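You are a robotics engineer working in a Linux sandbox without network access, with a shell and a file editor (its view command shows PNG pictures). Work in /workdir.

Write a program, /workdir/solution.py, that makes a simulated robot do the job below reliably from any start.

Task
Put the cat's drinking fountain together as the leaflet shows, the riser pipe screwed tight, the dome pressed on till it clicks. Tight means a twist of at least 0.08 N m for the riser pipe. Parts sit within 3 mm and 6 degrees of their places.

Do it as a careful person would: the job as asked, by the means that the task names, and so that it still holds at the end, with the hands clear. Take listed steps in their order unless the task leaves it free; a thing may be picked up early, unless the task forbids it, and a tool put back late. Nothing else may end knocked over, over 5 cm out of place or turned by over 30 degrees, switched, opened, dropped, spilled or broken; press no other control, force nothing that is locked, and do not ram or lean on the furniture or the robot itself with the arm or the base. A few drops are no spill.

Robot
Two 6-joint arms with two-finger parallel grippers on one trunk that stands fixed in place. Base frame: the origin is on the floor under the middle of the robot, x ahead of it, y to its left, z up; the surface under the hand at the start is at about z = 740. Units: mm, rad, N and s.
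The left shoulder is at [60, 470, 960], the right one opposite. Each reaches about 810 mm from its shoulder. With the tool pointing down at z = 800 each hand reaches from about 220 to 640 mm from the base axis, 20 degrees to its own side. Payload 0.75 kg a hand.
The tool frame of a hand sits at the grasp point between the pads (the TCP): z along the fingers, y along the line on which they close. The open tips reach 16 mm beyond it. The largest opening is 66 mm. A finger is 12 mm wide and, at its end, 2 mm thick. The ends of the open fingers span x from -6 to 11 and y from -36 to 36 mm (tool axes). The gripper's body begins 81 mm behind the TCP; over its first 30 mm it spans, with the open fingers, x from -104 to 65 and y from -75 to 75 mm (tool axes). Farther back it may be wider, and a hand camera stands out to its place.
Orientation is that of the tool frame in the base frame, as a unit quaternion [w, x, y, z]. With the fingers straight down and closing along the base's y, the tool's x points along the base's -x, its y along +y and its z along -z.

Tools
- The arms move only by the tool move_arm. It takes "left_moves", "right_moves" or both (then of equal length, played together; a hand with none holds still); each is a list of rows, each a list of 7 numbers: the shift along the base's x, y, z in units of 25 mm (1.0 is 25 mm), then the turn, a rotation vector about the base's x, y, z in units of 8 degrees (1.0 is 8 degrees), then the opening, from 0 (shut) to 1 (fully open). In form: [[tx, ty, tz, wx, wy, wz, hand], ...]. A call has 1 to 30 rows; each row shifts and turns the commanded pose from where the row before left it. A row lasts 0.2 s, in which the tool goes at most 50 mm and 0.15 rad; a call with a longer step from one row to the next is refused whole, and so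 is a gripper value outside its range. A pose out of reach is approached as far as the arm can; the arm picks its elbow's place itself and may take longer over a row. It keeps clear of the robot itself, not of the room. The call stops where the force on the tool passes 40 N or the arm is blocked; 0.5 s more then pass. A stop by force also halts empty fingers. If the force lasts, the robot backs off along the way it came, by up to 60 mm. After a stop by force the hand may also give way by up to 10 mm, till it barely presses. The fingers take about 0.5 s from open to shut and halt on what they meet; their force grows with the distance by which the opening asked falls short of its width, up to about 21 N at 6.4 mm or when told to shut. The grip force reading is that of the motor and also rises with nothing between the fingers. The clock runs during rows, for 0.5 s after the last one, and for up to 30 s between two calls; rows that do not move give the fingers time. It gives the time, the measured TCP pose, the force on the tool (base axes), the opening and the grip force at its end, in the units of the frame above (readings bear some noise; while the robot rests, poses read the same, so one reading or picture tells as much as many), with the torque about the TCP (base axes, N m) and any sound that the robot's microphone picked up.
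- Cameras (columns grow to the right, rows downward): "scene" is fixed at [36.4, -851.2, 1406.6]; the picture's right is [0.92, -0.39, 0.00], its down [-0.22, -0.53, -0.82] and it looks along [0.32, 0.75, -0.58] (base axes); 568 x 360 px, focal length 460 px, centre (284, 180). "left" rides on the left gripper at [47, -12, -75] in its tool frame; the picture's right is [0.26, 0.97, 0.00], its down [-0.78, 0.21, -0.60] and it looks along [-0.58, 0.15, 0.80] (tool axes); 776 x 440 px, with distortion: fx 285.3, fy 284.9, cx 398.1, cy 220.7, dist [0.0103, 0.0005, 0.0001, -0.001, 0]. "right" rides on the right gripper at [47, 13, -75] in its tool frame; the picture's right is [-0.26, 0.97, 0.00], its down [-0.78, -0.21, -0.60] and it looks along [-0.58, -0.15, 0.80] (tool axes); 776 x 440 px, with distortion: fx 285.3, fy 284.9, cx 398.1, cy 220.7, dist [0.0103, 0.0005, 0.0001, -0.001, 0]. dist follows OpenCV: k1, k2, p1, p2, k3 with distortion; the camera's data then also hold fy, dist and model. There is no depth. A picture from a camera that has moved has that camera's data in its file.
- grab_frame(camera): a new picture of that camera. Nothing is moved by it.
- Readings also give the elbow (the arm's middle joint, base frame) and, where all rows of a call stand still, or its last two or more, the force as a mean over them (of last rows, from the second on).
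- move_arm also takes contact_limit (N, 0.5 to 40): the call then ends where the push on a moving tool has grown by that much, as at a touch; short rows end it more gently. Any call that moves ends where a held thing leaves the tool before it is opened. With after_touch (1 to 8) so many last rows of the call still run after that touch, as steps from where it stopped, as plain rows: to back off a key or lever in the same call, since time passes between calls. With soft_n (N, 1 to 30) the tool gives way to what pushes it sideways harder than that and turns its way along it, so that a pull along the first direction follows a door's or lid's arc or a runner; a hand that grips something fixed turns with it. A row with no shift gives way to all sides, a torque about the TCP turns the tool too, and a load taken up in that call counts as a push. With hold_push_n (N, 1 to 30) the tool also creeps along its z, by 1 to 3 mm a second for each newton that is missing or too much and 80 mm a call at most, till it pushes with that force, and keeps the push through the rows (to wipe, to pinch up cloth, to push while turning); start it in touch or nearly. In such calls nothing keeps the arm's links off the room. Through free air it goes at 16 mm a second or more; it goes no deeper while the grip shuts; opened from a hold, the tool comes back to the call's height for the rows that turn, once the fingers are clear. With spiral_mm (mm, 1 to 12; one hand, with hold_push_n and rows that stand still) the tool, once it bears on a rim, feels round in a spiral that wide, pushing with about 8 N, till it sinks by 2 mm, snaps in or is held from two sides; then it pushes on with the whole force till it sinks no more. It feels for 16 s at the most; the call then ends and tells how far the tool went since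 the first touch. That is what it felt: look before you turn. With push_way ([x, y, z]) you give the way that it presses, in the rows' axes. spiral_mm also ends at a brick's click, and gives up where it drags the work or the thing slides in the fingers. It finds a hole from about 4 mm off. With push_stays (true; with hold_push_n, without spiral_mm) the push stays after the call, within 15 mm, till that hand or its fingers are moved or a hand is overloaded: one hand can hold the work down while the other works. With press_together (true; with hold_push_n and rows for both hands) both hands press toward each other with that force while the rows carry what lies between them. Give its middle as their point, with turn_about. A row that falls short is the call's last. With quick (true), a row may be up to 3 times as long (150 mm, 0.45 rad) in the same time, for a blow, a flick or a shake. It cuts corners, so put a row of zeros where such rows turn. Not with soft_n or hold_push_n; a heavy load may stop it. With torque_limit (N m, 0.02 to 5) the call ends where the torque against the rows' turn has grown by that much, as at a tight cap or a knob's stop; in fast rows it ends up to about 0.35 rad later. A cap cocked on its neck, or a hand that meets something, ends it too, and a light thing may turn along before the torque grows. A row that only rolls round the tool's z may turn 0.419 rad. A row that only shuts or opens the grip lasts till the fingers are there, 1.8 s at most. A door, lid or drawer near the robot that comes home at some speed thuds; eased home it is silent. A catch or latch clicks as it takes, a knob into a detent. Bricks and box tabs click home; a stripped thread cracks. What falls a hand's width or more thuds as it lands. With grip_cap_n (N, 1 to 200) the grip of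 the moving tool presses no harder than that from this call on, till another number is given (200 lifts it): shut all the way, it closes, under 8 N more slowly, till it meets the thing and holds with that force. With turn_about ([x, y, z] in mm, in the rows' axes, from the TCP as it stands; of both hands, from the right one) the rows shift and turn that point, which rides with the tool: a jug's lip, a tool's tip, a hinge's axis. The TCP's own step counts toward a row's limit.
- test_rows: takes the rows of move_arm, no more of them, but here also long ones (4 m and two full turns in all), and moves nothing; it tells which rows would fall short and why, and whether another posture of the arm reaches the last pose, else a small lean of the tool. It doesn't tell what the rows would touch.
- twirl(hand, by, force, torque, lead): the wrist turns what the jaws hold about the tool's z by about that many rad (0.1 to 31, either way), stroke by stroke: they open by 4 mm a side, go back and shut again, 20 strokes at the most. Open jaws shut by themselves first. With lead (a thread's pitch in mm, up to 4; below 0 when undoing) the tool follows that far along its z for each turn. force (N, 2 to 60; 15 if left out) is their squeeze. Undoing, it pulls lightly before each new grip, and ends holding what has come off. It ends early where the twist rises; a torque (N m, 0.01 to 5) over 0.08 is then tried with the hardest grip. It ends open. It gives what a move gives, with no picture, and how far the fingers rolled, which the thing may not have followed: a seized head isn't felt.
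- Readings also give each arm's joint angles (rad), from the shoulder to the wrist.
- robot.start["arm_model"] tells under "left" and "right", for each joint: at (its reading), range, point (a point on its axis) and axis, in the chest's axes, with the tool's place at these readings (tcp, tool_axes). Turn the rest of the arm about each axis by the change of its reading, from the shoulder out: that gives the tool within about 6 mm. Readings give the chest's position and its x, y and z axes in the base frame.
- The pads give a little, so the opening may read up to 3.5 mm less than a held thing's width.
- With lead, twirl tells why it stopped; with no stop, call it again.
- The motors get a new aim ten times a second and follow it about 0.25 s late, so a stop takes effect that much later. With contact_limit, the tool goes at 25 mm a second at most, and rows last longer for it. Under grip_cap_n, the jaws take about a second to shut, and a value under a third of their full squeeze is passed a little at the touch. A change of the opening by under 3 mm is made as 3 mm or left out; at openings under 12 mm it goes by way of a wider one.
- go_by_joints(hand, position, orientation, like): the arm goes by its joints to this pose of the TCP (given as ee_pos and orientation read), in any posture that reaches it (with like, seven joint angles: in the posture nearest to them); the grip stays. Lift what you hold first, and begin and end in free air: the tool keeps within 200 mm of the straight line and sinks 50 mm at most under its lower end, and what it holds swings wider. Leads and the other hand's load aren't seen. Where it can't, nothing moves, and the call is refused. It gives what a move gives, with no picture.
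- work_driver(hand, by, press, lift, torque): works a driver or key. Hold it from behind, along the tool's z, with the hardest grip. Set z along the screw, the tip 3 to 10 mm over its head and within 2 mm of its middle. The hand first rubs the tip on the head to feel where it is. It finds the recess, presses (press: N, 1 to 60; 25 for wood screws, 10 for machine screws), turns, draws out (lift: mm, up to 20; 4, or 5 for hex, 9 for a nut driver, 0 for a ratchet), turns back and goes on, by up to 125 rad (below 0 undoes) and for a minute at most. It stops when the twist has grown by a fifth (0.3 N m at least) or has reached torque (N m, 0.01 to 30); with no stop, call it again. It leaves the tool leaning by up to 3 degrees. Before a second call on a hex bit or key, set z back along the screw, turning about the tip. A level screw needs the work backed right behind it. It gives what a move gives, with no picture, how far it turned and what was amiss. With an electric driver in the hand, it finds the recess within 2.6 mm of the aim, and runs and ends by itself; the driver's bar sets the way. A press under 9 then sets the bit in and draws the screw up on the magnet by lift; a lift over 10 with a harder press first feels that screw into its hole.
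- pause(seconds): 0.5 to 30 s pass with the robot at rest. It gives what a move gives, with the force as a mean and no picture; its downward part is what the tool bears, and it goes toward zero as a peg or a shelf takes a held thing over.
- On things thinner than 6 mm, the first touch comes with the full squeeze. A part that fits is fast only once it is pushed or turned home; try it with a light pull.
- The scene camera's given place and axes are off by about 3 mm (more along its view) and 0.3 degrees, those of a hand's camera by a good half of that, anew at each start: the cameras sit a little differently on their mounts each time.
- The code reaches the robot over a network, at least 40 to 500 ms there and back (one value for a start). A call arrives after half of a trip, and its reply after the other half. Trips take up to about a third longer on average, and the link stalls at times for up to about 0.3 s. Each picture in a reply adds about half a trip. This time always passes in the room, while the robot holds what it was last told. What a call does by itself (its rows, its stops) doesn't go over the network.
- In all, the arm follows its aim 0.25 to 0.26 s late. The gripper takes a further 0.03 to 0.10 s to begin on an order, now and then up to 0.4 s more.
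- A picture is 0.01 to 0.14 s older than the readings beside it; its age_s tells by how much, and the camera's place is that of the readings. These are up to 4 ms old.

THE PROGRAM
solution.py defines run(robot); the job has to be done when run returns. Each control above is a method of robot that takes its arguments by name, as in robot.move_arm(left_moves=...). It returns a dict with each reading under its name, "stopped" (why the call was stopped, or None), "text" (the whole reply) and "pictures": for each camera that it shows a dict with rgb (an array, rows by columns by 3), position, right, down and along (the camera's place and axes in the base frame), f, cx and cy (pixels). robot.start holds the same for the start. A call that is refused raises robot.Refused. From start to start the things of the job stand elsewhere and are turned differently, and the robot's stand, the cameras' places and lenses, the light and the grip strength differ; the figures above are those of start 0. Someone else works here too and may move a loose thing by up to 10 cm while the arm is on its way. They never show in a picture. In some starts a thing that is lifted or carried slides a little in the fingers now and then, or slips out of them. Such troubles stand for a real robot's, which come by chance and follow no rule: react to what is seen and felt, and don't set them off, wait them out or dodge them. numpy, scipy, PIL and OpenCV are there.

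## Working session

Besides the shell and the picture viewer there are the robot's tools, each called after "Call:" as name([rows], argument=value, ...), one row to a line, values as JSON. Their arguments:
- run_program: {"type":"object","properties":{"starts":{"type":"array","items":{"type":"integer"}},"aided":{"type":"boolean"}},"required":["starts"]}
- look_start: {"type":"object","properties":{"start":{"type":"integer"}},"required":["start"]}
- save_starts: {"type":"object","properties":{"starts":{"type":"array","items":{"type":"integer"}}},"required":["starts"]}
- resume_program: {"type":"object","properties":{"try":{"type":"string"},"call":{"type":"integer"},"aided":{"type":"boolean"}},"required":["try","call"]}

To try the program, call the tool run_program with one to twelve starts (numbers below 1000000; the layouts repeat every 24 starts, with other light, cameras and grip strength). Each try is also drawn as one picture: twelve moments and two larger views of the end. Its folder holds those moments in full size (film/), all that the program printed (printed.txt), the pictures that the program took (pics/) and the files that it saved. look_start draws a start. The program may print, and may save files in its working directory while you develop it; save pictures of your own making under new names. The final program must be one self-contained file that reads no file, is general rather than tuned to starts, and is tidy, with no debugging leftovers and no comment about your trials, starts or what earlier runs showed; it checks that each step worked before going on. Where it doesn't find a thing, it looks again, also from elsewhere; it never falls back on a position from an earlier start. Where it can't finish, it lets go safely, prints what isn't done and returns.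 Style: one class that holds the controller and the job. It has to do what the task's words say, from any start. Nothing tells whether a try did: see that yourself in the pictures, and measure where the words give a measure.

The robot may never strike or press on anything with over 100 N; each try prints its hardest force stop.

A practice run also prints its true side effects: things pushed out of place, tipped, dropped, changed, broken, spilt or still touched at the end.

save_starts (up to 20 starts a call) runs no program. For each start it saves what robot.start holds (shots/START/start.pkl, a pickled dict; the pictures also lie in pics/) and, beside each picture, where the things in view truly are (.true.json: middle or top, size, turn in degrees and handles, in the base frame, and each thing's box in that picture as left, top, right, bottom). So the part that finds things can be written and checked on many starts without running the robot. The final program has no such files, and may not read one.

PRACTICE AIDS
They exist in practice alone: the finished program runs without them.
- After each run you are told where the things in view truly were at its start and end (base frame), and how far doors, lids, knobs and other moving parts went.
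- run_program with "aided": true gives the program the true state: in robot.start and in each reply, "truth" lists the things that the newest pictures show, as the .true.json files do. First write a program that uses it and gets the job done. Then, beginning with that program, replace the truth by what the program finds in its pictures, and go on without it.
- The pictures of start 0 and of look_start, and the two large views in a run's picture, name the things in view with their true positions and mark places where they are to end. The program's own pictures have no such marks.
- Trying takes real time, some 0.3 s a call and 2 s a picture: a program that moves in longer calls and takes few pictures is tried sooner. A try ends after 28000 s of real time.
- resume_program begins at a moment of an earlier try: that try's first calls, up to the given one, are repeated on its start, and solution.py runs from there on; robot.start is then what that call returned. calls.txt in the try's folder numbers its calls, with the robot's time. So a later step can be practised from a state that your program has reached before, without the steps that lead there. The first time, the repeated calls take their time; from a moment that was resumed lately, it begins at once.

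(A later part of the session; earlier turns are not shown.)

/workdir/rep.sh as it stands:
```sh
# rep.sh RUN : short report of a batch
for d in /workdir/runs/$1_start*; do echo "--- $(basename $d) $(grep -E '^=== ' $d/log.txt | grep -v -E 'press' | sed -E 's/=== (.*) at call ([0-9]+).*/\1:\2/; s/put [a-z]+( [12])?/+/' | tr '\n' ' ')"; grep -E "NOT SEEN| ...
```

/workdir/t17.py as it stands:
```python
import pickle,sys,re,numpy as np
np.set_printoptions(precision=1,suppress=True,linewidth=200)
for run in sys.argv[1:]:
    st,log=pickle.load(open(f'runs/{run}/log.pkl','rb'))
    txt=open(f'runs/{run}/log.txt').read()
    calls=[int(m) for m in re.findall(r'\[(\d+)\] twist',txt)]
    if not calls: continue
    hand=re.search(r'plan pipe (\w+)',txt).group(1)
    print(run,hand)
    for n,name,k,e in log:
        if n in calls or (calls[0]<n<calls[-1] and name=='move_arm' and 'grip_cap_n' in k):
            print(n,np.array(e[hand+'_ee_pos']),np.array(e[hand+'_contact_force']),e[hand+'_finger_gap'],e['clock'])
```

Call:
run_program(starts=[10,15,23,24,26,27,28,29,30,31,32,33], aided=true)

```text
start 10: the program ran to its end; ended at 986 s after 520 calls; force stops 0; side effects: none; picture: runs/035_start10/film.png
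truly, at the start (base frame, mm): fountain basin middle [559.0, -69.0, 771.0], turned 107.0 degrees; water pump middle [485.0, 124.0, 764.0], turned -82.0 degrees; foam block middle [280.0, 159.0, 755.0], turned 71.0 degrees; foam block middle [417.0, 107.0, 759.0], turned -84.0 degrees; filter deck middle [603.0, 207.0, 752.0], turned -90.0 degrees; carbon filter middle [452.0, 300.0, 751.0], turned -93.0 degrees; carbon filter middle [452.0, 223.0, 751.0], turned -87.0 degrees; drinking dish middle [600.0, -373.0, 757.0], turned -90.0 degrees; spacer middle [481.0, -391.0, 755.0], turned 57.0 degrees; cascade saucer middle [448.0, -301.0, 753.0], turned -90.0 degrees; riser pipe middle [423.0, -395.0, 791.0], turned -90.0 degrees; bubbler dome middle [445.0, -465.0, 755.0], turned -90.0 degrees; filter tray middle [535.0, 207.0, 745.0], turned -90.0 degrees; dish tray middle [535.0, -373.0, 749.0], turned -90.0 degrees
truly, at the end (base frame, mm): fountain basin middle [316.0, -8.0, 771.0], turned 83.0 degrees; water pump middle [316.0, -8.0, 766.0], turned -97.0 degrees; foam block middle [320.0, 26.0, 761.0], turned 83.0 degrees; foam block middle [312.0, -43.0, 761.0], turned 83.0 degrees; filter deck middle [603.0, 210.0, 752.0], turned -91.0 degrees; carbon filter middle [454.0, 306.0, 751.0], turned -94.0 degrees; carbon filter middle [453.0, 229.0, 751.0], turned -88.0 degrees; drinking dish middle [600.0, -373.0, 757.0], turned -90.0 degrees; spacer middle [481.0, -391.0, 755.0], turned 57.0 degrees; cascade saucer middle [448.0, -301.0, 753.0], turned -90.0 degrees; riser pipe middle [316.0, -8.0, 826.0], turned 142.0 degrees; bubbler dome middle [445.0, -465.0, 755.0], turned -90.0 degrees; dish tray middle [535.0, -373.0, 749.0], turned -90.0 degrees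; filter tray middle [535.0, 211.0, 745.0], turned -91.0 degrees
done up to ['foam 2']

start 15: the program ran to its end; ended at 768 s after 441 calls; force stops 0; side effects: none; picture: runs/035_start15/film.png
truly, at the start (base frame, mm): fountain basin middle [522.0, 12.0, 771.0], turned -177.0 degrees; water pump middle [485.0, 224.0, 764.0], turned -82.0 degrees; foam block middle [311.0, 284.0, 755.0], turned -5.0 degrees; foam block middle [417.0, 207.0, 759.0], turned -84.0 degrees; filter deck middle [603.0, 307.0, 752.0], turned -90.0 degrees; carbon filter middle [370.0, 467.0, 747.0], turned -73.0 degrees; carbon filter middle [452.0, 323.0, 751.0], turned -87.0 degrees; drinking dish middle [600.0, -273.0, 757.0], turned -90.0 degrees; spacer middle [483.0, -303.0, 755.0], turned -90.0 degrees; cascade saucer middle [448.0, -201.0, 753.0], turned -90.0 degrees; riser pipe middle [423.0, -295.0, 791.0], turned -90.0 degrees; bubbler dome middle [445.0, -365.0, 755.0], turned -90.0 degrees; dish tray middle [535.0, -273.0, 749.0], turned -90.0 degrees; filter tray middle [535.0, 307.0, 745.0], turned -90.0 degrees
truly, at the end (base frame, mm): fountain basin middle [340.0, -5.0, 771.0], turned -180.0 degrees; filter deck middle [341.0, -4.0, 790.0], turned -180.0 degrees; carbon filter middle [286.0, -4.0, 794.0], turned 180.0 degrees; carbon filter middle [396.0, -3.0, 794.0], turned -180.0 degrees; drinking dish middle [341.0, -4.0, 809.0], turned 0.0 degrees; spacer middle [340.0, -4.0, 833.0], turned -55.0 degrees; cascade saucer middle [340.0, -4.0, 853.0], turned -53.0 degrees; riser pipe middle [341.0, -4.0, 826.0], turned 115.0 degrees; bubbler dome middle [341.0, -4.0, 874.0], turned -90.0 degrees; filter tray middle [535.0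, 307.0, 745.0], turned -90.0 degrees; dish tray middle [535.0, -273.0, 749.0], turned -90.0 degrees
done up to ['dome']

start 23: the program ran to its end; ended at 820 s after 465 calls; force stops 0; side effects: none; picture: runs/035_start23/film.png
truly, at the start (base frame, mm): fountain basin middle [528.0, 27.0, 771.0], turned 103.0 degrees; water pump middle [485.0, 224.0, 764.0], turned -82.0 degrees; foam block middle [323.0, 281.0, 755.0], turned -37.0 degrees; foam block middle [417.0, 207.0, 759.0], turned -84.0 degrees; filter deck middle [603.0, 307.0, 752.0], turned -90.0 degrees; carbon filter middle [452.0, 400.0, 751.0], turned -93.0 degrees; carbon filter middle [452.0, 323.0, 751.0], turned -87.0 degrees; drinking dish middle [607.0, -283.0, 757.0], turned -89.0 degrees; spacer middle [484.0, -283.0, 755.0], turned -178.0 degrees; cascade saucer middle [454.0, -214.0, 753.0], turned -89.0 degrees; riser pipe middle [430.0, -308.0, 791.0], turned -89.0 degrees; bubbler dome middle [453.0, -378.0, 755.0], turned -89.0 degrees; filter tray middle [535.0, 307.0, 745.0], turned -90.0 degrees; dish tray middle [542.0, -284.0, 749.0], turned -89.0 degrees
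truly, at the end (base frame, mm): fountain basin middle [302.0, 0.0, 771.0], turned 93.0 degrees; filter deck middle [303.0, 0.0, 790.0], turned -87.0 degrees; carbon filter middle [305.0, -55.0, 794.0], turned -87.0 degrees; carbon filter middle [300.0, 55.0, 794.0], turned 93.0 degrees; drinking dish middle [303.0, 1.0, 809.0], turned -87.0 degrees; cascade saucer middle [302.0, 0.0, 853.0], turned -56.0 degrees; riser pipe middle [303.0, 0.0, 826.0], turned 129.0 degrees; filter tray middle [535.0, 307.0, 745.0], turned -90.0 degrees; dish tray middle [542.0, -284.0, 749.0], turned -89.0 degrees
done up to ['dome']

start 24: the program ran to its end; ended at 860 s after 457 calls; force stops 0; side effects: none; picture: runs/035_start24/film.png
truly, at the start (base frame, mm): fountain basin middle [585.0, -87.0, 771.0], turned 80.0 degrees; water pump middle [485.0, 124.0, 764.0], turned -82.0 degrees; foam block middle [426.0, 218.0, 759.0], turned 63.0 degrees; foam block middle [417.0, 107.0, 759.0], turned -84.0 degrees; filter deck middle [603.0, 207.0, 752.0], turned -90.0 degrees; carbon filter middle [452.0, 300.0, 751.0], turned -93.0 degrees; carbon filter middle [273.0, 160.0, 747.0], turned 143.0 degrees; drinking dish middle [600.0, -373.0, 757.0], turned -90.0 degrees; spacer middle [325.0, -378.0, 751.0], turned 77.0 degrees; cascade saucer middle [448.0, -301.0, 753.0], turned -90.0 degrees; riser pipe middle [423.0, -395.0, 791.0], turned -90.0 degrees; bubbler dome middle [445.0, -465.0, 755.0], turned -90.0 degrees; dish tray middle [535.0, -373.0, 749.0], turned -90.0 degrees; filter tray middle [535.0, 207.0, 745.0], turned -90.0 degrees; fountain leaflet middle [810.0, -88.0, 873.0], turned -91.0 degrees
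truly, at the end (base frame, mm): fountain basin middle [337.0, -3.0, 771.0], turned 57.0 degrees; filter deck middle [337.0, -2.0, 790.0], turned -124.0 degrees; carbon filter middle [368.0, 44.0, 794.0], turned -124.0 degrees; carbon filter middle [307.0, -49.0, 794.0], turned -124.0 degrees; drinking dish middle [338.0, -2.0, 809.0], turned -123.0 degrees; spacer middle [337.0, -2.0, 833.0], turned 132.0 degrees; cascade saucer middle [338.0, -2.0, 853.0], turned -63.0 degrees; riser pipe middle [337.0, -3.0, 826.0], turned 147.0 degrees; bubbler dome middle [337.0, -3.0, 874.0], turned -39.0 degrees; dish tray middle [535.0, -373.0, 749.0], turned -90.0 degrees; filter tray middle [543.0, 213.0, 745.0], turned -89.0 degrees
done up to ['dome']

start 26: the program ran to its end; ended at 801 s after 457 calls; force stops 0; side effects: none; picture: runs/035_start26/film.png
truly, at the start (base frame, mm): fountain basin middle [604.0, 37.0, 771.0], turned 157.0 degrees; water pump middle [535.0, 224.0, 764.0], turned -82.0 degrees; foam block middle [404.0, 260.0, 755.0], turned -45.0 degrees; foam block middle [467.0, 207.0, 759.0], turned -84.0 degrees; filter deck middle [653.0, 307.0, 752.0], turned -90.0 degrees; carbon filter middle [502.0, 400.0, 751.0], turned -93.0 degrees; carbon filter middle [502.0, 323.0, 751.0], turned -87.0 degrees; drinking dish middle [650.0, -273.0, 757.0], turned -90.0 degrees; spacer middle [516.0, -294.0, 755.0], turned 95.0 degrees; cascade saucer middle [498.0, -201.0, 753.0], turned -90.0 degrees; riser pipe middle [473.0, -295.0, 791.0], turned -90.0 degrees; bubbler dome middle [495.0, -365.0, 755.0], turned -90.0 degrees; filter tray middle [585.0, 307.0, 745.0], turned -90.0 degrees; dish tray middle [585.0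, -273.0, 749.0], turned -90.0 degrees
truly, at the end (base frame, mm): fountain basin middle [345.0, 15.0, 771.0], turned 160.0 degrees; filter deck middle [344.0, 16.0, 790.0], turned 160.0 degrees; carbon filter middle [397.0, -3.0, 794.0], turned 160.0 degrees; carbon filter middle [293.0, 36.0, 794.0], turned 159.0 degrees; drinking dish middle [345.0, 16.0, 809.0], turned -20.0 degrees; cascade saucer middle [345.0, 16.0, 853.0], turned -48.0 degrees; riser pipe middle [345.0, 16.0, 826.0], turned 139.0 degrees; bubbler dome middle [345.0, 16.0, 874.0], turned -53.0 degrees; filter tray middle [585.0, 307.0, 745.0], turned -90.0 degrees; dish tray middle [585.0, -273.0, 749.0], turned -90.0 degrees
done up to ['dome']

start 27: the program ran to its end; ended at 1042 s after 471 calls; force stops 0; side effects: none; picture: runs/035_start27/film.png
truly, at the start (base frame, mm): fountain basin middle [580.0, -70.0, 771.0], turned -76.0 degrees; water pump middle [494.0, 125.0, 764.0], turned -77.0 degrees; foam block middle [423.0, 152.0, 759.0], turned -91.0 degrees; foam block middle [427.0, 102.0, 759.0], turned -79.0 degrees; filter deck middle [604.0, 219.0, 752.0], turned -85.0 degrees; carbon filter middle [445.0, 297.0, 751.0], turned -88.0 degrees; carbon filter middle [452.0, 221.0, 751.0], turned -82.0 degrees; drinking dish middle [600.0, -373.0, 757.0], turned -90.0 degrees; spacer middle [483.0, -403.0, 755.0], turned -90.0 degrees; cascade saucer middle [448.0, -301.0, 753.0], turned -90.0 degrees; riser pipe middle [423.0, -395.0, 791.0], turned -90.0 degrees; bubbler dome middle [445.0, -465.0, 755.0], turned -90.0 degrees; filter tray middle [536.0, 212.0, 745.0], turned -85.0 degrees; dish tray middle [535.0, -373.0, 749.0], turned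 -90.0 degrees
truly, at the end (base frame, mm): fountain basin middle [324.0, -25.0, 771.0], turned -90.0 degrees; filter deck middle [325.0, -25.0, 790.0], turned -90.0 degrees; carbon filter middle [324.0, 31.0, 794.0], turned -89.0 degrees; carbon filter middle [325.0, -80.0, 794.0], turned 90.0 degrees; drinking dish middle [325.0, -24.0, 809.0], turned -90.0 degrees; cascade saucer middle [324.0, -25.0, 853.0], turned -42.0 degrees; riser pipe middle [324.0, -25.0, 826.0], turned 142.0 degrees; bubbler dome middle [324.0, -25.0, 874.0], turned 0.0 degrees; dish tray middle [535.0, -373.0, 749.0], turned -90.0 degrees; filter tray middle [536.0, 216.0, 745.0], turned -86.0 degrees
done up to ['dome']

start 28: the program ran to its end; ended at 1376 s after 663 calls; force stops 0; side effects: none; picture: runs/035_start28/film.png
truly, at the start (base frame, mm): fountain basin middle [587.0, -96.0, 771.0], turned 0.0 degrees; water pump middle [535.0, 124.0, 764.0], turned -82.0 degrees; foam block middle [521.0, 249.0, 759.0], turned 106.0 degrees; foam block middle [467.0, 107.0, 759.0], turned -84.0 degrees; filter deck middle [653.0, 207.0, 752.0], turned -90.0 degrees; carbon filter middle [502.0, 300.0, 751.0], turned -93.0 degrees; carbon filter middle [359.0, 166.0, 747.0], turned -19.0 degrees; drinking dish middle [650.0, -373.0, 757.0], turned -90.0 degrees; spacer middle [533.0, -403.0, 755.0], turned -90.0 degrees; cascade saucer middle [498.0, -301.0, 753.0], turned -90.0 degrees; riser pipe middle [473.0, -395.0, 791.0], turned -90.0 degrees; bubbler dome middle [495.0, -465.0, 755.0], turned -90.0 degrees; filter tray middle [585.0, 207.0, 745.0], turned -90.0 degrees; dish tray middle [585.0, -373.0, 749.0], turned -90.0 degrees
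truly, at the end (base frame, mm): fountain basin middle [326.0, 2.0, 771.0], turned 11.0 degrees; filter deck middle [327.0, 3.0, 790.0], turned -169.0 degrees; carbon filter middle [272.0, -8.0, 794.0], turned -169.0 degrees; carbon filter middle [381.0, 13.0, 794.0], turned 11.0 degrees; drinking dish middle [326.0, 3.0, 809.0], turned 11.0 degrees; spacer middle [326.0, 3.0, 833.0], turned -22.0 degrees; cascade saucer middle [326.0, 3.0, 853.0], turned -49.0 degrees; riser pipe middle [326.0, 2.0, 826.0], turned 135.0 degrees; bubbler dome middle [326.0, 2.0, 874.0], turned -100.0 degrees; dish tray middle [585.0, -373.0, 749.0], turned -90.0 degrees; filter tray middle [585.0, 207.0, 745.0], turned -90.0 degrees
done up to ['dome']

start 29: the program ran to its end; ended at 773 s after 439 calls; force stops 0; side effects: none; picture: runs/035_start29/film.png
truly, at the start (base frame, mm): fountain basin middle [550.0, -3.0, 771.0], turned -91.0 degrees; water pump middle [485.0, 174.0, 764.0], turned -82.0 degrees; foam block middle [335.0, 217.0, 755.0], turned 140.0 degrees; foam block middle [417.0, 157.0, 759.0], turned -84.0 degrees; filter deck middle [603.0, 257.0, 752.0], turned -90.0 degrees; carbon filter middle [442.0, 347.0, 751.0], turned 78.0 degrees; carbon filter middle [452.0, 273.0, 751.0], turned -87.0 degrees; drinking dish middle [600.0, -323.0, 757.0], turned -90.0 degrees; spacer middle [483.0, -353.0, 755.0], turned -90.0 degrees; cascade saucer middle [448.0, -251.0, 753.0], turned -90.0 degrees; bubbler dome middle [445.0, -415.0, 755.0], turned -90.0 degrees; filter tray middle [535.0, 257.0, 745.0], turned -90.0 degrees; dish tray middle [535.0, -323.0, 749.0], turned -90.0 degrees
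truly, at the end (base frame, mm): fountain basin middle [334.0, -6.0, 771.0], turned -93.0 degrees; filter deck middle [334.0, -6.0, 790.0], turned -93.0 degrees; carbon filter middle [331.0, -61.0, 794.0], turned 87.0 degrees; carbon filter middle [337.0, 49.0, 794.0], turned 87.0 degrees; drinking dish middle [335.0, -6.0, 809.0], turned -93.0 degrees; cascade saucer middle [334.0, -6.0, 853.0], turned -63.0 degrees; riser pipe middle [334.0, -6.0, 826.0], turned 151.0 degrees; bubbler dome middle [334.0, -6.0, 874.0], turned -33.0 degrees; dish tray middle [535.0, -323.0, 749.0], turned -90.0 degrees; filter tray middle [535.0, 257.0, 745.0], turned -90.0 degrees
done up to ['dome']

start 30: the program ran to its end; ended at 815 s after 413 calls; force stops 0; side effects: none; picture: runs/035_start30/film.png
truly, at the start (base frame, mm): fountain basin middle [482.0, 11.0, 771.0], turned 0.0 degrees; water pump middle [485.0, 174.0, 764.0], turned -82.0 degrees; foam block middle [329.0, 179.0, 755.0], turned -5.0 degrees; foam block middle [417.0, 157.0, 759.0], turned -84.0 degrees; filter deck middle [603.0, 257.0, 752.0], turned -90.0 degrees; carbon filter middle [452.0, 350.0, 751.0], turned -93.0 degrees; carbon filter middle [452.0, 273.0, 751.0], turned -87.0 degrees; drinking dish middle [600.0, -323.0, 757.0], turned -90.0 degrees; spacer middle [222.0, -290.0, 751.0], turned -90.0 degrees; cascade saucer middle [448.0, -251.0, 753.0], turned -90.0 degrees; riser pipe middle [423.0, -345.0, 791.0], turned -90.0 degrees; bubbler dome middle [445.0, -415.0, 755.0], turned -90.0 degrees; filter tray middle [535.0, 257.0, 745.0], turned -90.0 degrees; dish tray middle [535.0, -323.0, 749.0], turned -90.0 degrees
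truly, at the end (base frame, mm): fountain basin middle [341.0, 1.0, 771.0], turned -1.0 degrees; filter deck middle [342.0, 1.0, 790.0], turned 179.0 degrees; carbon filter middle [398.0, 0.0, 794.0], turned 179.0 degrees; carbon filter middle [288.0, 2.0, 794.0], turned -1.0 degrees; drinking dish middle [342.0, 2.0, 809.0], turned -1.0 degrees; cascade saucer middle [341.0, 1.0, 853.0], turned -60.0 degrees; riser pipe middle [342.0, 1.0, 826.0], turned 123.0 degrees; bubbler dome middle [342.0, 1.0, 874.0], turned -97.0 degrees; dish tray middle [535.0, -323.0, 749.0], turned -90.0 degrees; filter tray middle [536.0, 256.0, 745.0], turned -90.0 degrees
done up to ['dome']

start 31: the program ran to its end; ended at 878 s after 436 calls; force stops 0; side effects: none; picture: runs/035_start31/film.png
truly, at the start (base frame, mm): fountain basin middle [506.0, -53.0, 771.0], turned -100.0 degrees; water pump middle [485.0, 124.0, 764.0], turned -82.0 degrees; foam block middle [308.0, 199.0, 755.0], turned -94.0 degrees; foam block middle [417.0, 107.0, 759.0], turned -84.0 degrees; filter deck middle [603.0, 207.0, 752.0], turned -90.0 degrees; carbon filter middle [452.0, 300.0, 751.0], turned -93.0 degrees; carbon filter middle [452.0, 223.0, 751.0], turned -87.0 degrees; drinking dish middle [600.0, -373.0, 757.0], turned -90.0 degrees; spacer middle [483.0, -403.0, 755.0], turned -90.0 degrees; cascade saucer middle [448.0, -301.0, 753.0], turned -90.0 degrees; riser pipe middle [423.0, -395.0, 791.0], turned -90.0 degrees; bubbler dome middle [445.0, -465.0, 755.0], turned -90.0 degrees; filter tray middle [535.0, 207.0, 745.0], turned -90.0 degrees; dish tray middle [535.0, -373.0, 749.0], turned -90.0 degrees
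truly, at the end (base frame, mm): fountain basin middle [335.0, -8.0, 771.0], turned -102.0 degrees; filter deck middle [336.0, -7.0, 790.0], turned -102.0 degrees; carbon filter middle [325.0, -62.0, 794.0], turned -102.0 degrees; carbon filter middle [347.0, 46.0, 794.0], turned 78.0 degrees; drinking dish middle [336.0, -7.0, 809.0], turned -102.0 degrees; riser pipe middle [336.0, -8.0, 826.0], turned 129.0 degrees; dish tray middle [535.0, -373.0, 749.0], turned -90.0 degrees; filter tray middle [534.0, 210.0, 745.0], turned -92.0 degrees
done up to ['dome']

start 32: the program ran to its end; ended at 847 s after 419 calls; force stops 0; side effects: none; picture: runs/035_start32/film.png
truly, at the start (base frame, mm): fountain basin middle [561.0, -57.0, 771.0], turned 153.0 degrees; water pump middle [485.0, 124.0, 764.0], turned -82.0 degrees; foam block middle [287.0, 161.0, 755.0], turned 23.0 degrees; foam block middle [417.0, 107.0, 759.0], turned -84.0 degrees; filter deck middle [603.0, 207.0, 752.0], turned -90.0 degrees; carbon filter middle [452.0, 300.0, 751.0], turned -93.0 degrees; carbon filter middle [452.0, 223.0, 751.0], turned -87.0 degrees; drinking dish middle [600.0, -373.0, 757.0], turned -90.0 degrees; spacer middle [369.0, -402.0, 751.0], turned 111.0 degrees; cascade saucer middle [448.0, -301.0, 753.0], turned -90.0 degrees; riser pipe middle [423.0, -395.0, 791.0], turned -90.0 degrees; bubbler dome middle [445.0, -465.0, 755.0], turned -90.0 degrees; filter tray middle [535.0, 207.0, 745.0], turned -90.0 degrees
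truly, at the end (base frame, mm): fountain basin middle [335.0, -5.0, 771.0], turned 153.0 degrees; filter deck middle [335.0, -4.0, 790.0], turned 153.0 degrees; carbon filter middle [286.0, 22.0, 794.0], turned 153.0 degrees; carbon filter middle [385.0, -28.0, 794.0], turned 153.0 degrees; drinking dish middle [335.0, -4.0, 809.0], turned -27.0 degrees; spacer middle [336.0, -4.0, 833.0], turned 145.0 degrees; cascade saucer middle [335.0, -4.0, 853.0], turned -56.0 degrees; riser pipe middle [335.0, -4.0, 826.0], turned 125.0 degrees; bubbler dome middle [335.0, -4.0, 874.0], turned -16.0 degrees; dish tray middle [535.0, -373.0, 749.0], turned -90.0 degrees; filter tray middle [535.0, 207.0, 745.0], turned -90.0 degrees
done up to ['dome']

start 33: the program ran to its end; ended at 849 s after 489 calls; force stops 0; side effects: none; picture: runs/035_start33/film.png
truly, at the start (base frame, mm): fountain basin middle [530.0, -67.0, 771.0], turned -88.0 degrees; water pump middle [485.0, 124.0, 764.0], turned -82.0 degrees; foam block middle [318.0, 170.0, 755.0], turned -120.0 degrees; foam block middle [417.0, 107.0, 759.0], turned -84.0 degrees; filter deck middle [603.0, 207.0, 752.0], turned -90.0 degrees; carbon filter middle [452.0, 300.0, 751.0], turned -93.0 degrees; carbon filter middle [472.0, 232.0, 751.0], turned -97.0 degrees; drinking dish middle [600.0, -373.0, 757.0], turned -90.0 degrees; spacer middle [472.0, -378.0, 755.0], turned 23.0 degrees; cascade saucer middle [448.0, -301.0, 753.0], turned -90.0 degrees; riser pipe middle [423.0, -395.0, 791.0], turned -90.0 degrees; bubbler dome middle [445.0, -465.0, 755.0], turned -90.0 degrees; filter tray middle [535.0, 207.0, 745.0], turned -90.0 degrees; dish tray middle [535.0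, -373.0, 749.0], turned -90.0 degrees
truly, at the end (base frame, mm): fountain basin middle [320.0, -23.0, 771.0], turned -110.0 degrees; filter deck middle [320.0, -22.0, 790.0], turned -110.0 degrees; carbon filter middle [339.0, 30.0, 794.0], turned 70.0 degrees; carbon filter middle [301.0, -74.0, 794.0], turned -110.0 degrees; drinking dish middle [320.0, -22.0, 809.0], turned -110.0 degrees; spacer middle [320.0, -23.0, 833.0], turned 70.0 degrees; cascade saucer middle [320.0, -22.0, 853.0], turned -49.0 degrees; riser pipe middle [320.0, -22.0, 826.0], turned 139.0 degrees; dish tray middle [535.0, -373.0, 749.0], turned -90.0 degrees; filter tray middle [535.0, 207.0, 745.0], turned -90.0 degrees
done up to ['dome']
```

```bash
cd /workdir; bash rep.sh 035;  for d in runs/035_start*; do echo -n "$d: "; awk '/=== put pipe/{f=1} /=== deck/{f=0} f' $d/log.txt | grep -E "twist|grip 0" | awk '{if($3=="grip") printf "| "; else printf "%s ", $4}'; echo; done
```

```text
--- 035_start10 basin:18 pump:31 +:45 foam 1:61 +:71 foam 2:88 +:98 pipe:114 +:126 +:245 end:520 
   [199] move_arm stopped in row 6 (right hand): the held thing left the tool; the commanded pose is now the measured one ['stopped in row 6 (right hand): the held thing 
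   [205] NOT SEEN pipe
   [209] NOT SEEN pipe
   [211] NOT SEEN pipe
   [222] move_arm stopped in row 1 (right hand): the held thing left the tool; the commanded pose is now the measured one ['stopped in row 1 (right hand): the held thing 
   [230] NOT SEEN pipe
   [278] move_arm stopped in row 9 (right hand): the held thing left the tool; the commanded pose is now the measured one ['stopped in row 9 (right hand): the held thing 
the pipe slipped out of the fingers
   [327] NOT SEEN pipe
   [375] NOT SEEN pipe
   [423] NOT SEEN pipe
   [471] NOT SEEN pipe
I can't find the pipe
Not done: pipe, deck, filter 1, filter 2, dish, spacer, saucer, dome
--- 035_start15 basin:18 pump:30 +:43 foam 1:57 +:66 foam 2:81 +:90 pipe:107 +:120 deck:226 +:239 filter 1:261 +:270 filter 2:285 +:295 dish:310 +:323 spacer:349 +:358 saucer:376 +:386 dome:405 +:415 end:441 
   [27] move_arm None ["right hand out of reach, approached as far as the arm can: row 1 (row 1: the arm can't take that pose from this posture; short by 0.0 mm and 0.07 
The fountain is put together.
--- 035_start23 basin:44 pump:58 +:70 foam 1:84 +:93 foam 2:107 +:116 pipe:130 +:152 deck:236 +:248 filter 1:272 +:281 filter 2:298 +:308 dish:322 +:336 spacer:364 +:375 saucer:399 +:408 dome:426 +:435 end:465 
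The fountain is put together.
--- 035_start24 basin:18 pump:44 +:57 foam 1:71 +:80 foam 2:95 +:105 pipe:121 +:133 deck:238 +:252 filter 1:276 +:285 filter 2:300 +:311 dish:325 +:337 spacer:367 +:376 saucer:396 +:406 dome:424 +:433 end:457 
The fountain is put together.
--- 035_start26 basin:18 pump:65 +:76 foam 1:90 +:101 foam 2:115 +:126 pipe:140 +:152 deck:225 +:237 filter 1:259 +:270 filter 2:285 +:296 dish:310 +:324 spacer:356 +:367 saucer:396 +:405 dome:424 +:433 end:457 
   [23] NOT SEEN basin
   [31] NOT SEEN basin
   [39] NOT SEEN basin
   [47] NOT SEEN basin
The fountain is put together.
--- 035_start27 basin:38 pump:52 +:66 foam 1:82 +:97 foam 2:114 +:124 pipe:138 +:151 deck:254 +:267 filter 1:289 +:298 filter 2:313 +:324 dish:340 +:352 spacer:375 +:384 saucer:403 +:414 dome:436 +:446 end:471 
   [84] NOT SEEN foam 1
The fountain is put together.
--- 035_start28 basin:18 pump:44 +:55 foam 1:70 +:81 foam 2:97 +:106 pipe:120 +:133 deck:241 +:253 +:316 +:378 +:442 filter 1:470 +:493 filter 2:508 +:517 dish:531 +:543 spacer:569 +:578 saucer:598 +:607 dome:626 +:637 end:663 
   [474] NOT SEEN filter 1
   [480] NOT SEEN filter 1
The fountain is put together.
--- 035_start29 basin:18 pump:32 +:46 foam 1:61 +:70 foam 2:85 +:95 pipe:111 +:123 deck:207 +:221 filter 1:249 +:260 filter 2:275 +:287 dish:303 +:317 spacer:347 +:356 saucer:376 +:385 dome:405 +:415 end:439 
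The fountain is put together.
--- 035_start30 basin:18 pump:31 +:44 foam 1:60 +:69 foam 2:84 +:94 pipe:111 +:124 deck:195 +:209 filter 1:239 +:250 filter 2:266 +:277 dish:291 +:303 spacer:325 +:334 saucer:352 +:361 dome:379 +:390 end:413 
The fountain is put together.
--- 035_start31 basin:21 pump:35 +:48 foam 1:64 +:74 foam 2:88 +:97 pipe:111 +:125 deck:210 +:223 filter 1:247 +:256 filter 2:273 +:283 dish:299 +:313 spacer:339 +:350 saucer:372 +:382 dome:401 +:411 end:436 
The fountain is put together.
--- 035_start32 basin:18 pump:30 +:43 foam 1:57 +:67 foam 2:82 +:91 pipe:107 +:122 deck:200 +:213 filter 1:236 +:248 filter 2:264 +:274 dish:290 +:304 spacer:328 +:339 saucer:358 +:367 dome:386 +:395 end:419 
The fountain is put together.
--- 035_start33 basin:38 pump:50 +:62 foam 1:78 +:89 foam 2:106 +:142 pipe:158 +:170 deck:268 +:281 filter 1:304 +:313 filter 2:329 +:339 dish:354 +:366 spacer:389 +:399 saucer:421 +:432 dome:453 +:463 end:489 
   [111] NOT SEEN foam 2
The fountain is put together.
runs/035_start10: 0.111 0.064 | 0.08 0.151 0.127 0.121 0.149 0.124 0.094 | 0.12 0.129 0.108 0.098 0.087 | 0.11 0.151 0.111 0.201 0.196 0.083 | 0.08 -0.001 0.13 0.051 0.063 | 0.129 0.05 0.07 0.04 | 
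runs/035_start15: 0.069 0.02 | 0.09 0.082 0.08 0.081 0.07 0.023 | 0.09 0.1 0.082 0.089 0.1 0.074 0.03 | 0.1 0.09 0.09 0.12 0.12 0.03 | 0.06 0.17 0.168 0.03 | 0.2 0.198 
runs/035_start23: 0.083 0.047 | 0.071 0.079 0.07 0.06 0.056 | 0.069 0.081 0.07 0.03 0.06 | 0.04 0.11 0.091 0.15 0.148 0.063 | 0.15 0.185 0.027 | 0.188 0.178 
runs/035_start24: 0.08 0.02 | 0.09 0.088 0.1 0.096 0.07 0.121 0.088 0.03 | 0.11 0.086 0.089 0.119 0.083 0.102 0.089 0.043 | 0.09 0.08 0.229 0.169 0.063 | 0.21 0.206 
runs/035_start26: 0.115 0.067 | 0.12 0.05 0.07 0.09 0.03 | 0.07 0.1 0.1 0.09 0.04 | 0.051 0.08 0.1 0.171 0.18 0.03 | 0.17 0.188 
runs/035_start27: 0.101 0.02 | 0.13 0.082 0.11 0.08 0.11 0.088 0.13 0.086 0.05 | 0.091 0.1 0.09 0.12 0.094 0.027 | 0.11 0.098 0.13 0.086 0.221 0.196 0.023 | 0.23 0.204 
runs/035_start28: 0.115 0.03 | 0.11 0.114 0.033 | 0.09 0.11 0.092 0.05 0.09 0.023 | 0.12 0.094 0.09 0.13 0.096 0.1 0.092 0.043 | 0.109 0.11 0.2 0.218 0.033 | 0.21 0.246 
runs/035_start29: 0.09 0.057 | 0.06 0.11 0.14 0.092 0.11 0.013 | 0.08 0.09 0.09 0.14 0.078 0.01 | 0.15 0.102 0.05 0.07 0.17 0.196 0.07 | 0.17 0.186 
runs/035_start30: 0.12 0.077 | 0.13 0.1 0.11 0.16 0.112 0.057 | 0.09 0.13 0.111 0.13 0.067 | 0.13 0.09 0.14 0.176 0.053 | 0.2 0.21 
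runs/035_start31: 0.1 0.03 | 0.08 0.08 0.07 0.09 0.046 | 0.12 0.082 0.07 0.07 0.089 0.03 | 0.07 0.11 0.074 0.07 0.21 0.19 0.04 | 0.2 0.192 
runs/035_start32: 0.089 0.043 | 0.09 0.06 0.069 0.109 0.027 | 0.08 0.07 0.051 0.1 0.01 | 0.09 0.12 0.101 0.09 0.2 0.166 0.04 | 0.201 0.176 
runs/035_start33: 0.066 0.033 | 0.11 0.076 0.09 0.12 0.062 0.09 0.01 | 0.06 0.08 0.061 0.09 0.03 | 0.07 0.07 0.09 0.13 0.128 0.027 | 0.12 0.198 0.027 | 0.16 0.16 
```

```bash
cd /workdir; awk '/=== put pipe/{f=1} f' runs/035_start10/log.txt | cut -c1-165 | sed -E 's/ cam \[.*//' | awk '/\[17[0-9]\]/{f=1} /\[28[0-9]\]/{f=0} f' | grep -v "twist 0.0" | head -110; python t17.py 035_start10 | tail -32
```

```text
      [170] twist 4.6 0.098
   [171] right grip 26 gap 26.0 0.1
   [173] right at [311.1  -5.1 864.4] miss [ 2.   1.   1.5  0.3 -0.2  0.3] gap 26.0 F [-4.2, -6.1, -1.6] t 357.6 
   [174] right saw basin:169/0.73 pipe:95/0.98 foam 2:33/1.00 pump:29/0.86 S 3
   [175] right at [311.3  -6.3 862.1] miss [ 2.  -0.2 -0.2 -0.2 -0.1  0.3] gap 26.0 F [-3.2, -7.3, -0.4] t 359.7 
   [176] right saw basin:168/0.75 pipe:98/0.97 foam 2:34/1.00 pump:32/0.91 S 2
   [180] right grip 0 gap 15.0 14.7
      [181] twist 1.15 0.11
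      [182] twist 2.3 0.151
      [183] twist 3.45 0.111
      [184] twist 4.6 0.201
      [189] twist 5.1 0.196
   [190] right grip 26 gap 26.0 0.1
   [192] right at [309.1  -6.8 863. ] miss [-0.2 -0.5  0.9 -0.2  0.1  0.3] gap 26.0 F [-0.6, 0.6, -1.6] t 399.8 
   [193] right saw basin:166/0.74 pipe:76/0.95 foam 2:34/1.00 pump:34/0.94 S 4
   [197] right grip 0 gap 15.0 15.1
      [198] twist 1.15 0.08
   [199] move_arm stopped in row 6 (right hand): the held thing left the tool; the commanded pose is now the measured one ['stopped in row 6 (right hand): the held t
      [199] twist 2.3 -0.001
      [200] twist 3.45 0.13
      [201] twist 4.6 0.051
   [202] right grip 26 gap 26.0 0.1
   [204] right at [308.5  -5.7 863.4] miss [-0.7  0.5  1.9 -0.1  0.2  0.1] gap 26.0 F [-0.4, -0.4, 0.0] t 430.8 
   [205] right saw basin:166/0.67 S 6
   [205] NOT SEEN pipe
   [206] right grip 23 gap 23.0 0.1
   [207] right at [308.   -5.5 901.9] miss [-0.7 -0.9 -7.1 -0.9  0.4  0.1] gap 23.0 F [0.2, -0.3, -3.7] t 434.9 
   [208] right at [307.8  -6.6 923.8] miss [-0.3 -1.1 -3.1 -0.4  0.   0.1] gap 65.8 F [-0.4, -0.1, -3.1] t 436.4 
   [209] right saw basin:180/0.74 foam 1:14/0.93 foam 2:25/0.72 S 6
   [209] NOT SEEN pipe
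   [210] right at [307.8  -7.3 962.2] miss [-0.2 -0.6 -1.5  0.  -0.2  0.1] gap 65.8 F [-5.4, -8.7, -2.1] t 438.9 
   [211] right saw basin:152/0.78 saucer:24/0.96 S 11
   [211] NOT SEEN pipe
      pipe off seat [ 0.   0.7  0.5  0.4  0.  -0.1]
   plan pipe right cost 18 lean 0.0 seat [ 0.   0.  32.4] 2.62 room 51.5 54.0
   [212] right at [308.9  -4.1 905.2] miss [ 0.5  0.5 -1.2  0.6 -0.2  0. ] gap 65.8 F [0.4, 1.1, 2.4] t 446.6 
   [213] right saw basin:185/0.79 deck:288/0.90 filter 1:86/0.94 filter 2:73/0.81 foam 1:29/0.93 S 12
   [213] right saw pipe:72/0.90 S 4
   [214] right grip 26 gap 25.8 0.0
   [215] right at [310.5  12.2 858.3] miss [-1.  -2.  -3.8 -0.6  0.1  0.2] gap 25.8 F [-4.4, -9.8, 0.0] t 454.7 
   [216] right saw basin:198/0.73 S 5
   [216] right saw pipe:79/0.96 S 1
   [217] right at [307.4   6.3 863.9] miss [-1.1  2.2  1.3  0.2  0.   0.4] gap 25.8 F [6.2, 11.0, -1.6] t 457.0 
   [218] right saw basin:166/0.81 foam 2:33/0.79 S 1
   [218] right saw pipe:78/0.97 S 1
   [222] move_arm stopped in row 1 (right hand): the held thing left the tool; the commanded pose is now the measured one ['stopped in row 1 (right hand): the held t
   [222] right grip 0 gap 0.0 12.3
      [223] twist 1.15 0.129
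      [224] twist 2.3 0.05
      [225] twist 3.45 0.07
      [226] twist 4.6 0.04
   [227] right grip 26 gap 26.0 0.1
   [229] right at [306.   -3.7 867.7] miss [ 0.3  1.7  5.5  0.4 -0.4  0. ] gap 26.0 F [0.8, 0.1, -1.3] t 488.1 
   [230] right saw basin:166/0.77 foam 2:33/0.94 S 2
   [230] NOT SEEN pipe
   [231] right grip 23 gap 23.0 0.1
   [232] right at [304.4  -4.8 908.9] miss [-1.1 -1.1 -4.5 -0.2  0.1  0.1] gap 23.0 F [0.0, -0.7, -4.4] t 492.4 
   [233] right at [303.5  -6.5 929.6] miss [-0.9 -1.7 -4.3 -0.4  0.2 -0. ] gap 65.8 F [1.4, -0.5, -3.7] t 494.0 
   [234] right saw basin:176/0.85 foam 1:20/0.75 foam 2:16/0.81 pump:26/0.81 S 2
   [234] right saw pipe:67/0.96 S 6
      pipe off seat [ -7.9   1.4   4.7  -1.3 -14.9   2.5]
   [235] right at [302.2  -7.4 967.3] miss [-1.2 -1.2 -2.2 -0.3  0.2  0. ] gap 65.8 F [0.2, -0.4, -3.7] t 496.4 
   [236] right saw basin:156/0.87 saucer:25/1.00 pipe:56/0.96 foam 1:17/0.76 S 5
      pipe off seat [ -7.4   1.4   4.6  -1.  -15.3   2.7]
      pipe off seat [ -7.4   1.4   4.6  -1.  -15.3   2.7]
   plan pipe right cost 20 lean 0.0 seat [ 0.   0.  32.4] 2.62 room 40.3 54.9
   plan pipe right cost 20 lean 0.0 seat [ 0.   0.  32.4] 2.62 room 40.3 54.9
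   [237] right at [281.2  -2.9 905.4] miss [ 2.5 -0.5 -2.   0.5  0.3 -0.5] gap 65.8 F [0.8, 1.5, 2.6] t 503.6 
   [238] right saw basin:164/0.65 deck:200/0.73 filter 1:80/0.93 filter 2:69/0.77 pipe:63/0.94 foam 1:19/0.95 S 19
   [239] right at [279.5  -4.4 872.7] miss [ 0.5 -1.1 -2.2  0.5  0.3  0.2] gap 31.8 F [0.7, 0.4, 2.6] t 506.3 
   [240] right saw basin:135/0.75 filter 1:82/0.90 pipe:79/0.80 foam 1:23/1.00 S 7
   [241] right at [280.   -1.5 861.2] miss [ 1.1  1.3  0.6  0.9 -0.  -0.1] gap 31.8 F [-0.2, 0.1, 2.2] t 508.9 
   [242] right grip 0 gap 14.8 24.7
   [243] right at [278.1  -3.  883. ] miss [-2.  -1.4 -2.9 -0.   0.3  0.2] gap 14.8 F [-1.3, 0.6, -4.6] t 512.1 
   [244] right at [276.6  -4.7 910.6] miss [-1.6 -1.6 -2.4  0.1  0.2  0.2] gap 14.8 F [-0.5, 0.2, -4.3] t 514.0 
   [245] right saw basin:106/0.94 deck:21/0.71 filter 1:54/0.89 filter 2:27/0.81 pipe:75/0.80 foam 1:19/0.95 S 3
      truth foam 1 [312.0, -43.0, 761.0] [746.0, 776.0] 83.0 0 err [-7.1  1.6  0.3] 1.7
      truth foam 2 [320.0, 26.0, 761.0] [746.0, 776.0] 83.0 0 err [-8.1  2.5 -0.4] 1.2
      truth pipe [294.0, -9.0, 877.0] [829.0, 926.0] 150.0 15 err [4.1 0.7 2.7] 85.7
=== put pipe at call 245, t 514.0
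   [246] right at [310.1  -7.  888. ] miss [ 0.4 -2.4 -1.6 -0.1  0.2  0. ] gap 14.8 F [0.3, 1.6, 2.5] t 518.0 
   [247] right saw basin:145/0.86 filter 1:69/0.97 filter 2:37/0.86 pipe:75/0.88 foam 1:25/1.00 S 4
   [248] right at [308.2  -6.3 872. ] miss [-0.9 -1.8 -3.  -0.1  0.1 -0. ] gap 14.8 F [0.6, 1.6, 2.0] t 520.6 
   [249] right saw basin:122/0.89 filter 1:73/0.99 filter 2:41/0.85 pipe:75/0.92 foam 1:27/0.96 S 3
      pipe off seat [-1.5 -2.  11.1 -0.1  0.1 -0. ]
   [250] right at [307.1  -6.2 871.2] miss [-2.1 -1.6 -3.9 -0.2  0.4  0.2] gap 14.8 F [-3.9, -5.9, 0.1] t 522.7 
   [251] right saw basin:127/0.83 filter 1:75/0.97 filter 2:43/0.86 pipe:75/0.93 foam 1:27/0.93 pump:20/0.75 S 3
      pipe off seat [-2.6 -2.1 10.1 -0.3  0.4  0.1]
   [252] right at [306.3  -6.9 871.5] miss [-2.9 -2.2 -3.7 -0.5  0.6  0.2] gap 14.8 F [-1.4, -2.3, -3.2] t 524.8 
   [253] right saw basin:127/0.81 filter 1:75/0.97 filter 2:43/0.86 pipe:75/0.89 pump:18/0.72 S 2
      pipe off seat [-3.2 -3.1 10.4 -0.6  0.5  0.1]
   [254] right at [307.9  -5.8 873.4] miss [-1.2 -1.  -1.9 -0.2  0.1  0.1] gap 14.5 F [3.0, 2.7, -3.7] t 527.0 
   [255] right saw basin:125/0.89 filter 1:71/0.99 filter 2:41/0.85 pipe:75/0.93 foam 1:27/1.00 S 1
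      pipe off seat [-1.2 -1.4 12.1 -0.2  0.1  0.1]
   [256] right at [309.   -2.3 869.6] miss [-0.   2.5  7.3  0.9 -0.4  0.1] gap 14.5 F [-0.8, 0.0, 8.8] t 529.7 
   [257] right saw basin:117/0.96 filter 1:69/0.97 filter 2:41/0.85 pipe:78/0.94 foam 1:35/0.91 S 11
      pipe off seat [-0.6 -0.7  8.3 -2.7  0.5  0.2]
   [258] right at [308.6  -2.5 869.7] miss [-0.4 -0.2 -0.9 -0.1 -0.   0.1] gap 14.8 F [1.2, 1.9, -3.7] t 531.9 
   [259] right at [306.9  -5.7 870.9] miss [-2.1  0.   0.5 -0.   0.   0.5] gap 14.8 F [4.4, 8.0, -1.1] t 533.7 
   [260] right saw basin:136/0.88 filter 1:73/0.95 pipe:78/0.91 foam 1:26/0.88 S 3
      pipe off seat [-2.1 -0.5  9.4 -0.3 -0.   0.6]
   [261] right at [307.6  -5.7 871. ] miss [-1.3  0.1  0.6 -0.  -0.   0.3] gap 14.5 F [-1.0, -0.9, -0.8] t 535.8 
   [262] right saw basin:122/0.88 filter 1:70/0.93 pipe:77/0.91 foam 1:26/0.88 pump:24/0.71 S 3
      pipe off seat [-1.8 -0.2  9.3 -0.3  0.3  0.2]
   [263] right at [308.4  -4.7 870.6] miss [-0.5  1.2  0.1  0.1  0.1  0.1] gap 14.5 F [4.1, 8.3, -1.6] t 537.8 
   [264] right saw basin:116/0.91 filter 1:69/0.93 pipe:77/0.88 foam 1:25/0.92 S 1
      pipe off seat [-0.8  1.3  9.3  0.1  0.1  0.1]
   [265] right at [310.9  -3.6 870. ] miss [ 2.   2.2  7.6  0.8 -0.3 -0.1] gap 14.8 F [2.8, 3.5, 12.6] t 540.5 
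   [266] right saw basin:109/0.92 filter 1:67/0.93 pipe:69/0.84 foam 1:23/1.00 S 4
      pipe off seat [ 1.5  3.1  8.9  0.4  0.4 -0. ]
158 [317.  -10.2 858.5] [3.7 7.7 3.6] 15.0 313.4
159 [317.6 -10.2 858.3] [1.7 3.5 0.5] 26.0 315.4
165 [319.1  -7.8 863.7] [1.5 2.3 1.5] 26.0 331.6
166 [319.9  -8.3 863.5] [1.3 1.9 2.8] 15.0 333.1
167 [319.  -11.6 863.1] [-0.7  0.1  1.3] 15.0 336.2
168 [317.3  -8.7 863. ] [-4.3 -8.1  8.7] 15.0 339.3
169 [318.5 -10.6 862.7] [-1.7 -3.9  0.2] 15.0 342.5
170 [318.2 -10.4 862.4] [-4.4 -6.7  3.3] 15.0 345.6
171 [318.4 -10.2 862.4] [1.4 2.5 1.1] 26.0 347.7
179 [317.7 -10.4 858.1] [ 2.5  3.5 -1.8] 26.0 365.3
180 [317.9  -9.9 857.9] [4.9 6.  0.8] 15.0 367.1
181 [318.2  -9.8 857.4] [2.4 4.4 7.5] 15.0 370.3
182 [318.1  -8.9 857.4] [-2.4 -6.2  6.8] 15.0 373.4
183 [317.5  -9.9 856.3] [ 0.8 -0.7  5.6] 15.0 376.5
184 [316.6  -9.9 856.5] [0.5 1.2 2.5] 15.0 379.6
189 [316.9 -10.4 856.1] [-0.3  2.1  4.5] 15.0 387.2
190 [317.2 -10.4 855.9] [-0.5 -2.   0.4] 26.0 389.2
196 [318.4  -9.9 859.4] [-1.  -4.4  0.4] 26.0 405.3
197 [318.3  -9.6 859.4] [-2.6 -4.6  0.4] 15.0 407.1
198 [323.2 -13.2 855.4] [ 1.2 -1.6  5.8] 11.2 410.4
199 [322.8 -12.1 855.4] [-1.2 -1.7 -0.2] 0.0 412.6
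200 [317.  -11.3 854.2] [-0.5 -1.5  1.7] 0.0 416.8
201 [316.  -12.9 853.2] [-0.8 -0.9  0.6] 0.0 419.9
202 [316.2 -13.  853.2] [-0.1 -1.   0.1] 26.0 421.0
206 [316.7  -9.6 859.9] [-0.6 -0.5 -0.5] 23.0 432.8
214 [316.  -10.1 899.4] [-2.7 -3.7  1.5] 25.8 448.8
221 [316.7  -0.  858.7] [ 1.5  2.2 -0.3] 25.8 462.6
222 [317.3  -0.7 859. ] [-0.6 -2.6 -0.8] 0.0 464.2
223 [316.1 -12.4 848.4] [ 5.1  9.9 -1.4] 0.0 467.3
224 [316.4 -10.3 850.1] [ 3.7  6.1 -2.8] 0.0 470.4
225 [316.2 -10.2 851.6] [ 6.1  9.9 -2. ] 0.0 473.6
226 [316.  -12.5 852.3] [-3.5 -6.1 -0.6] 0.0 476.7
```

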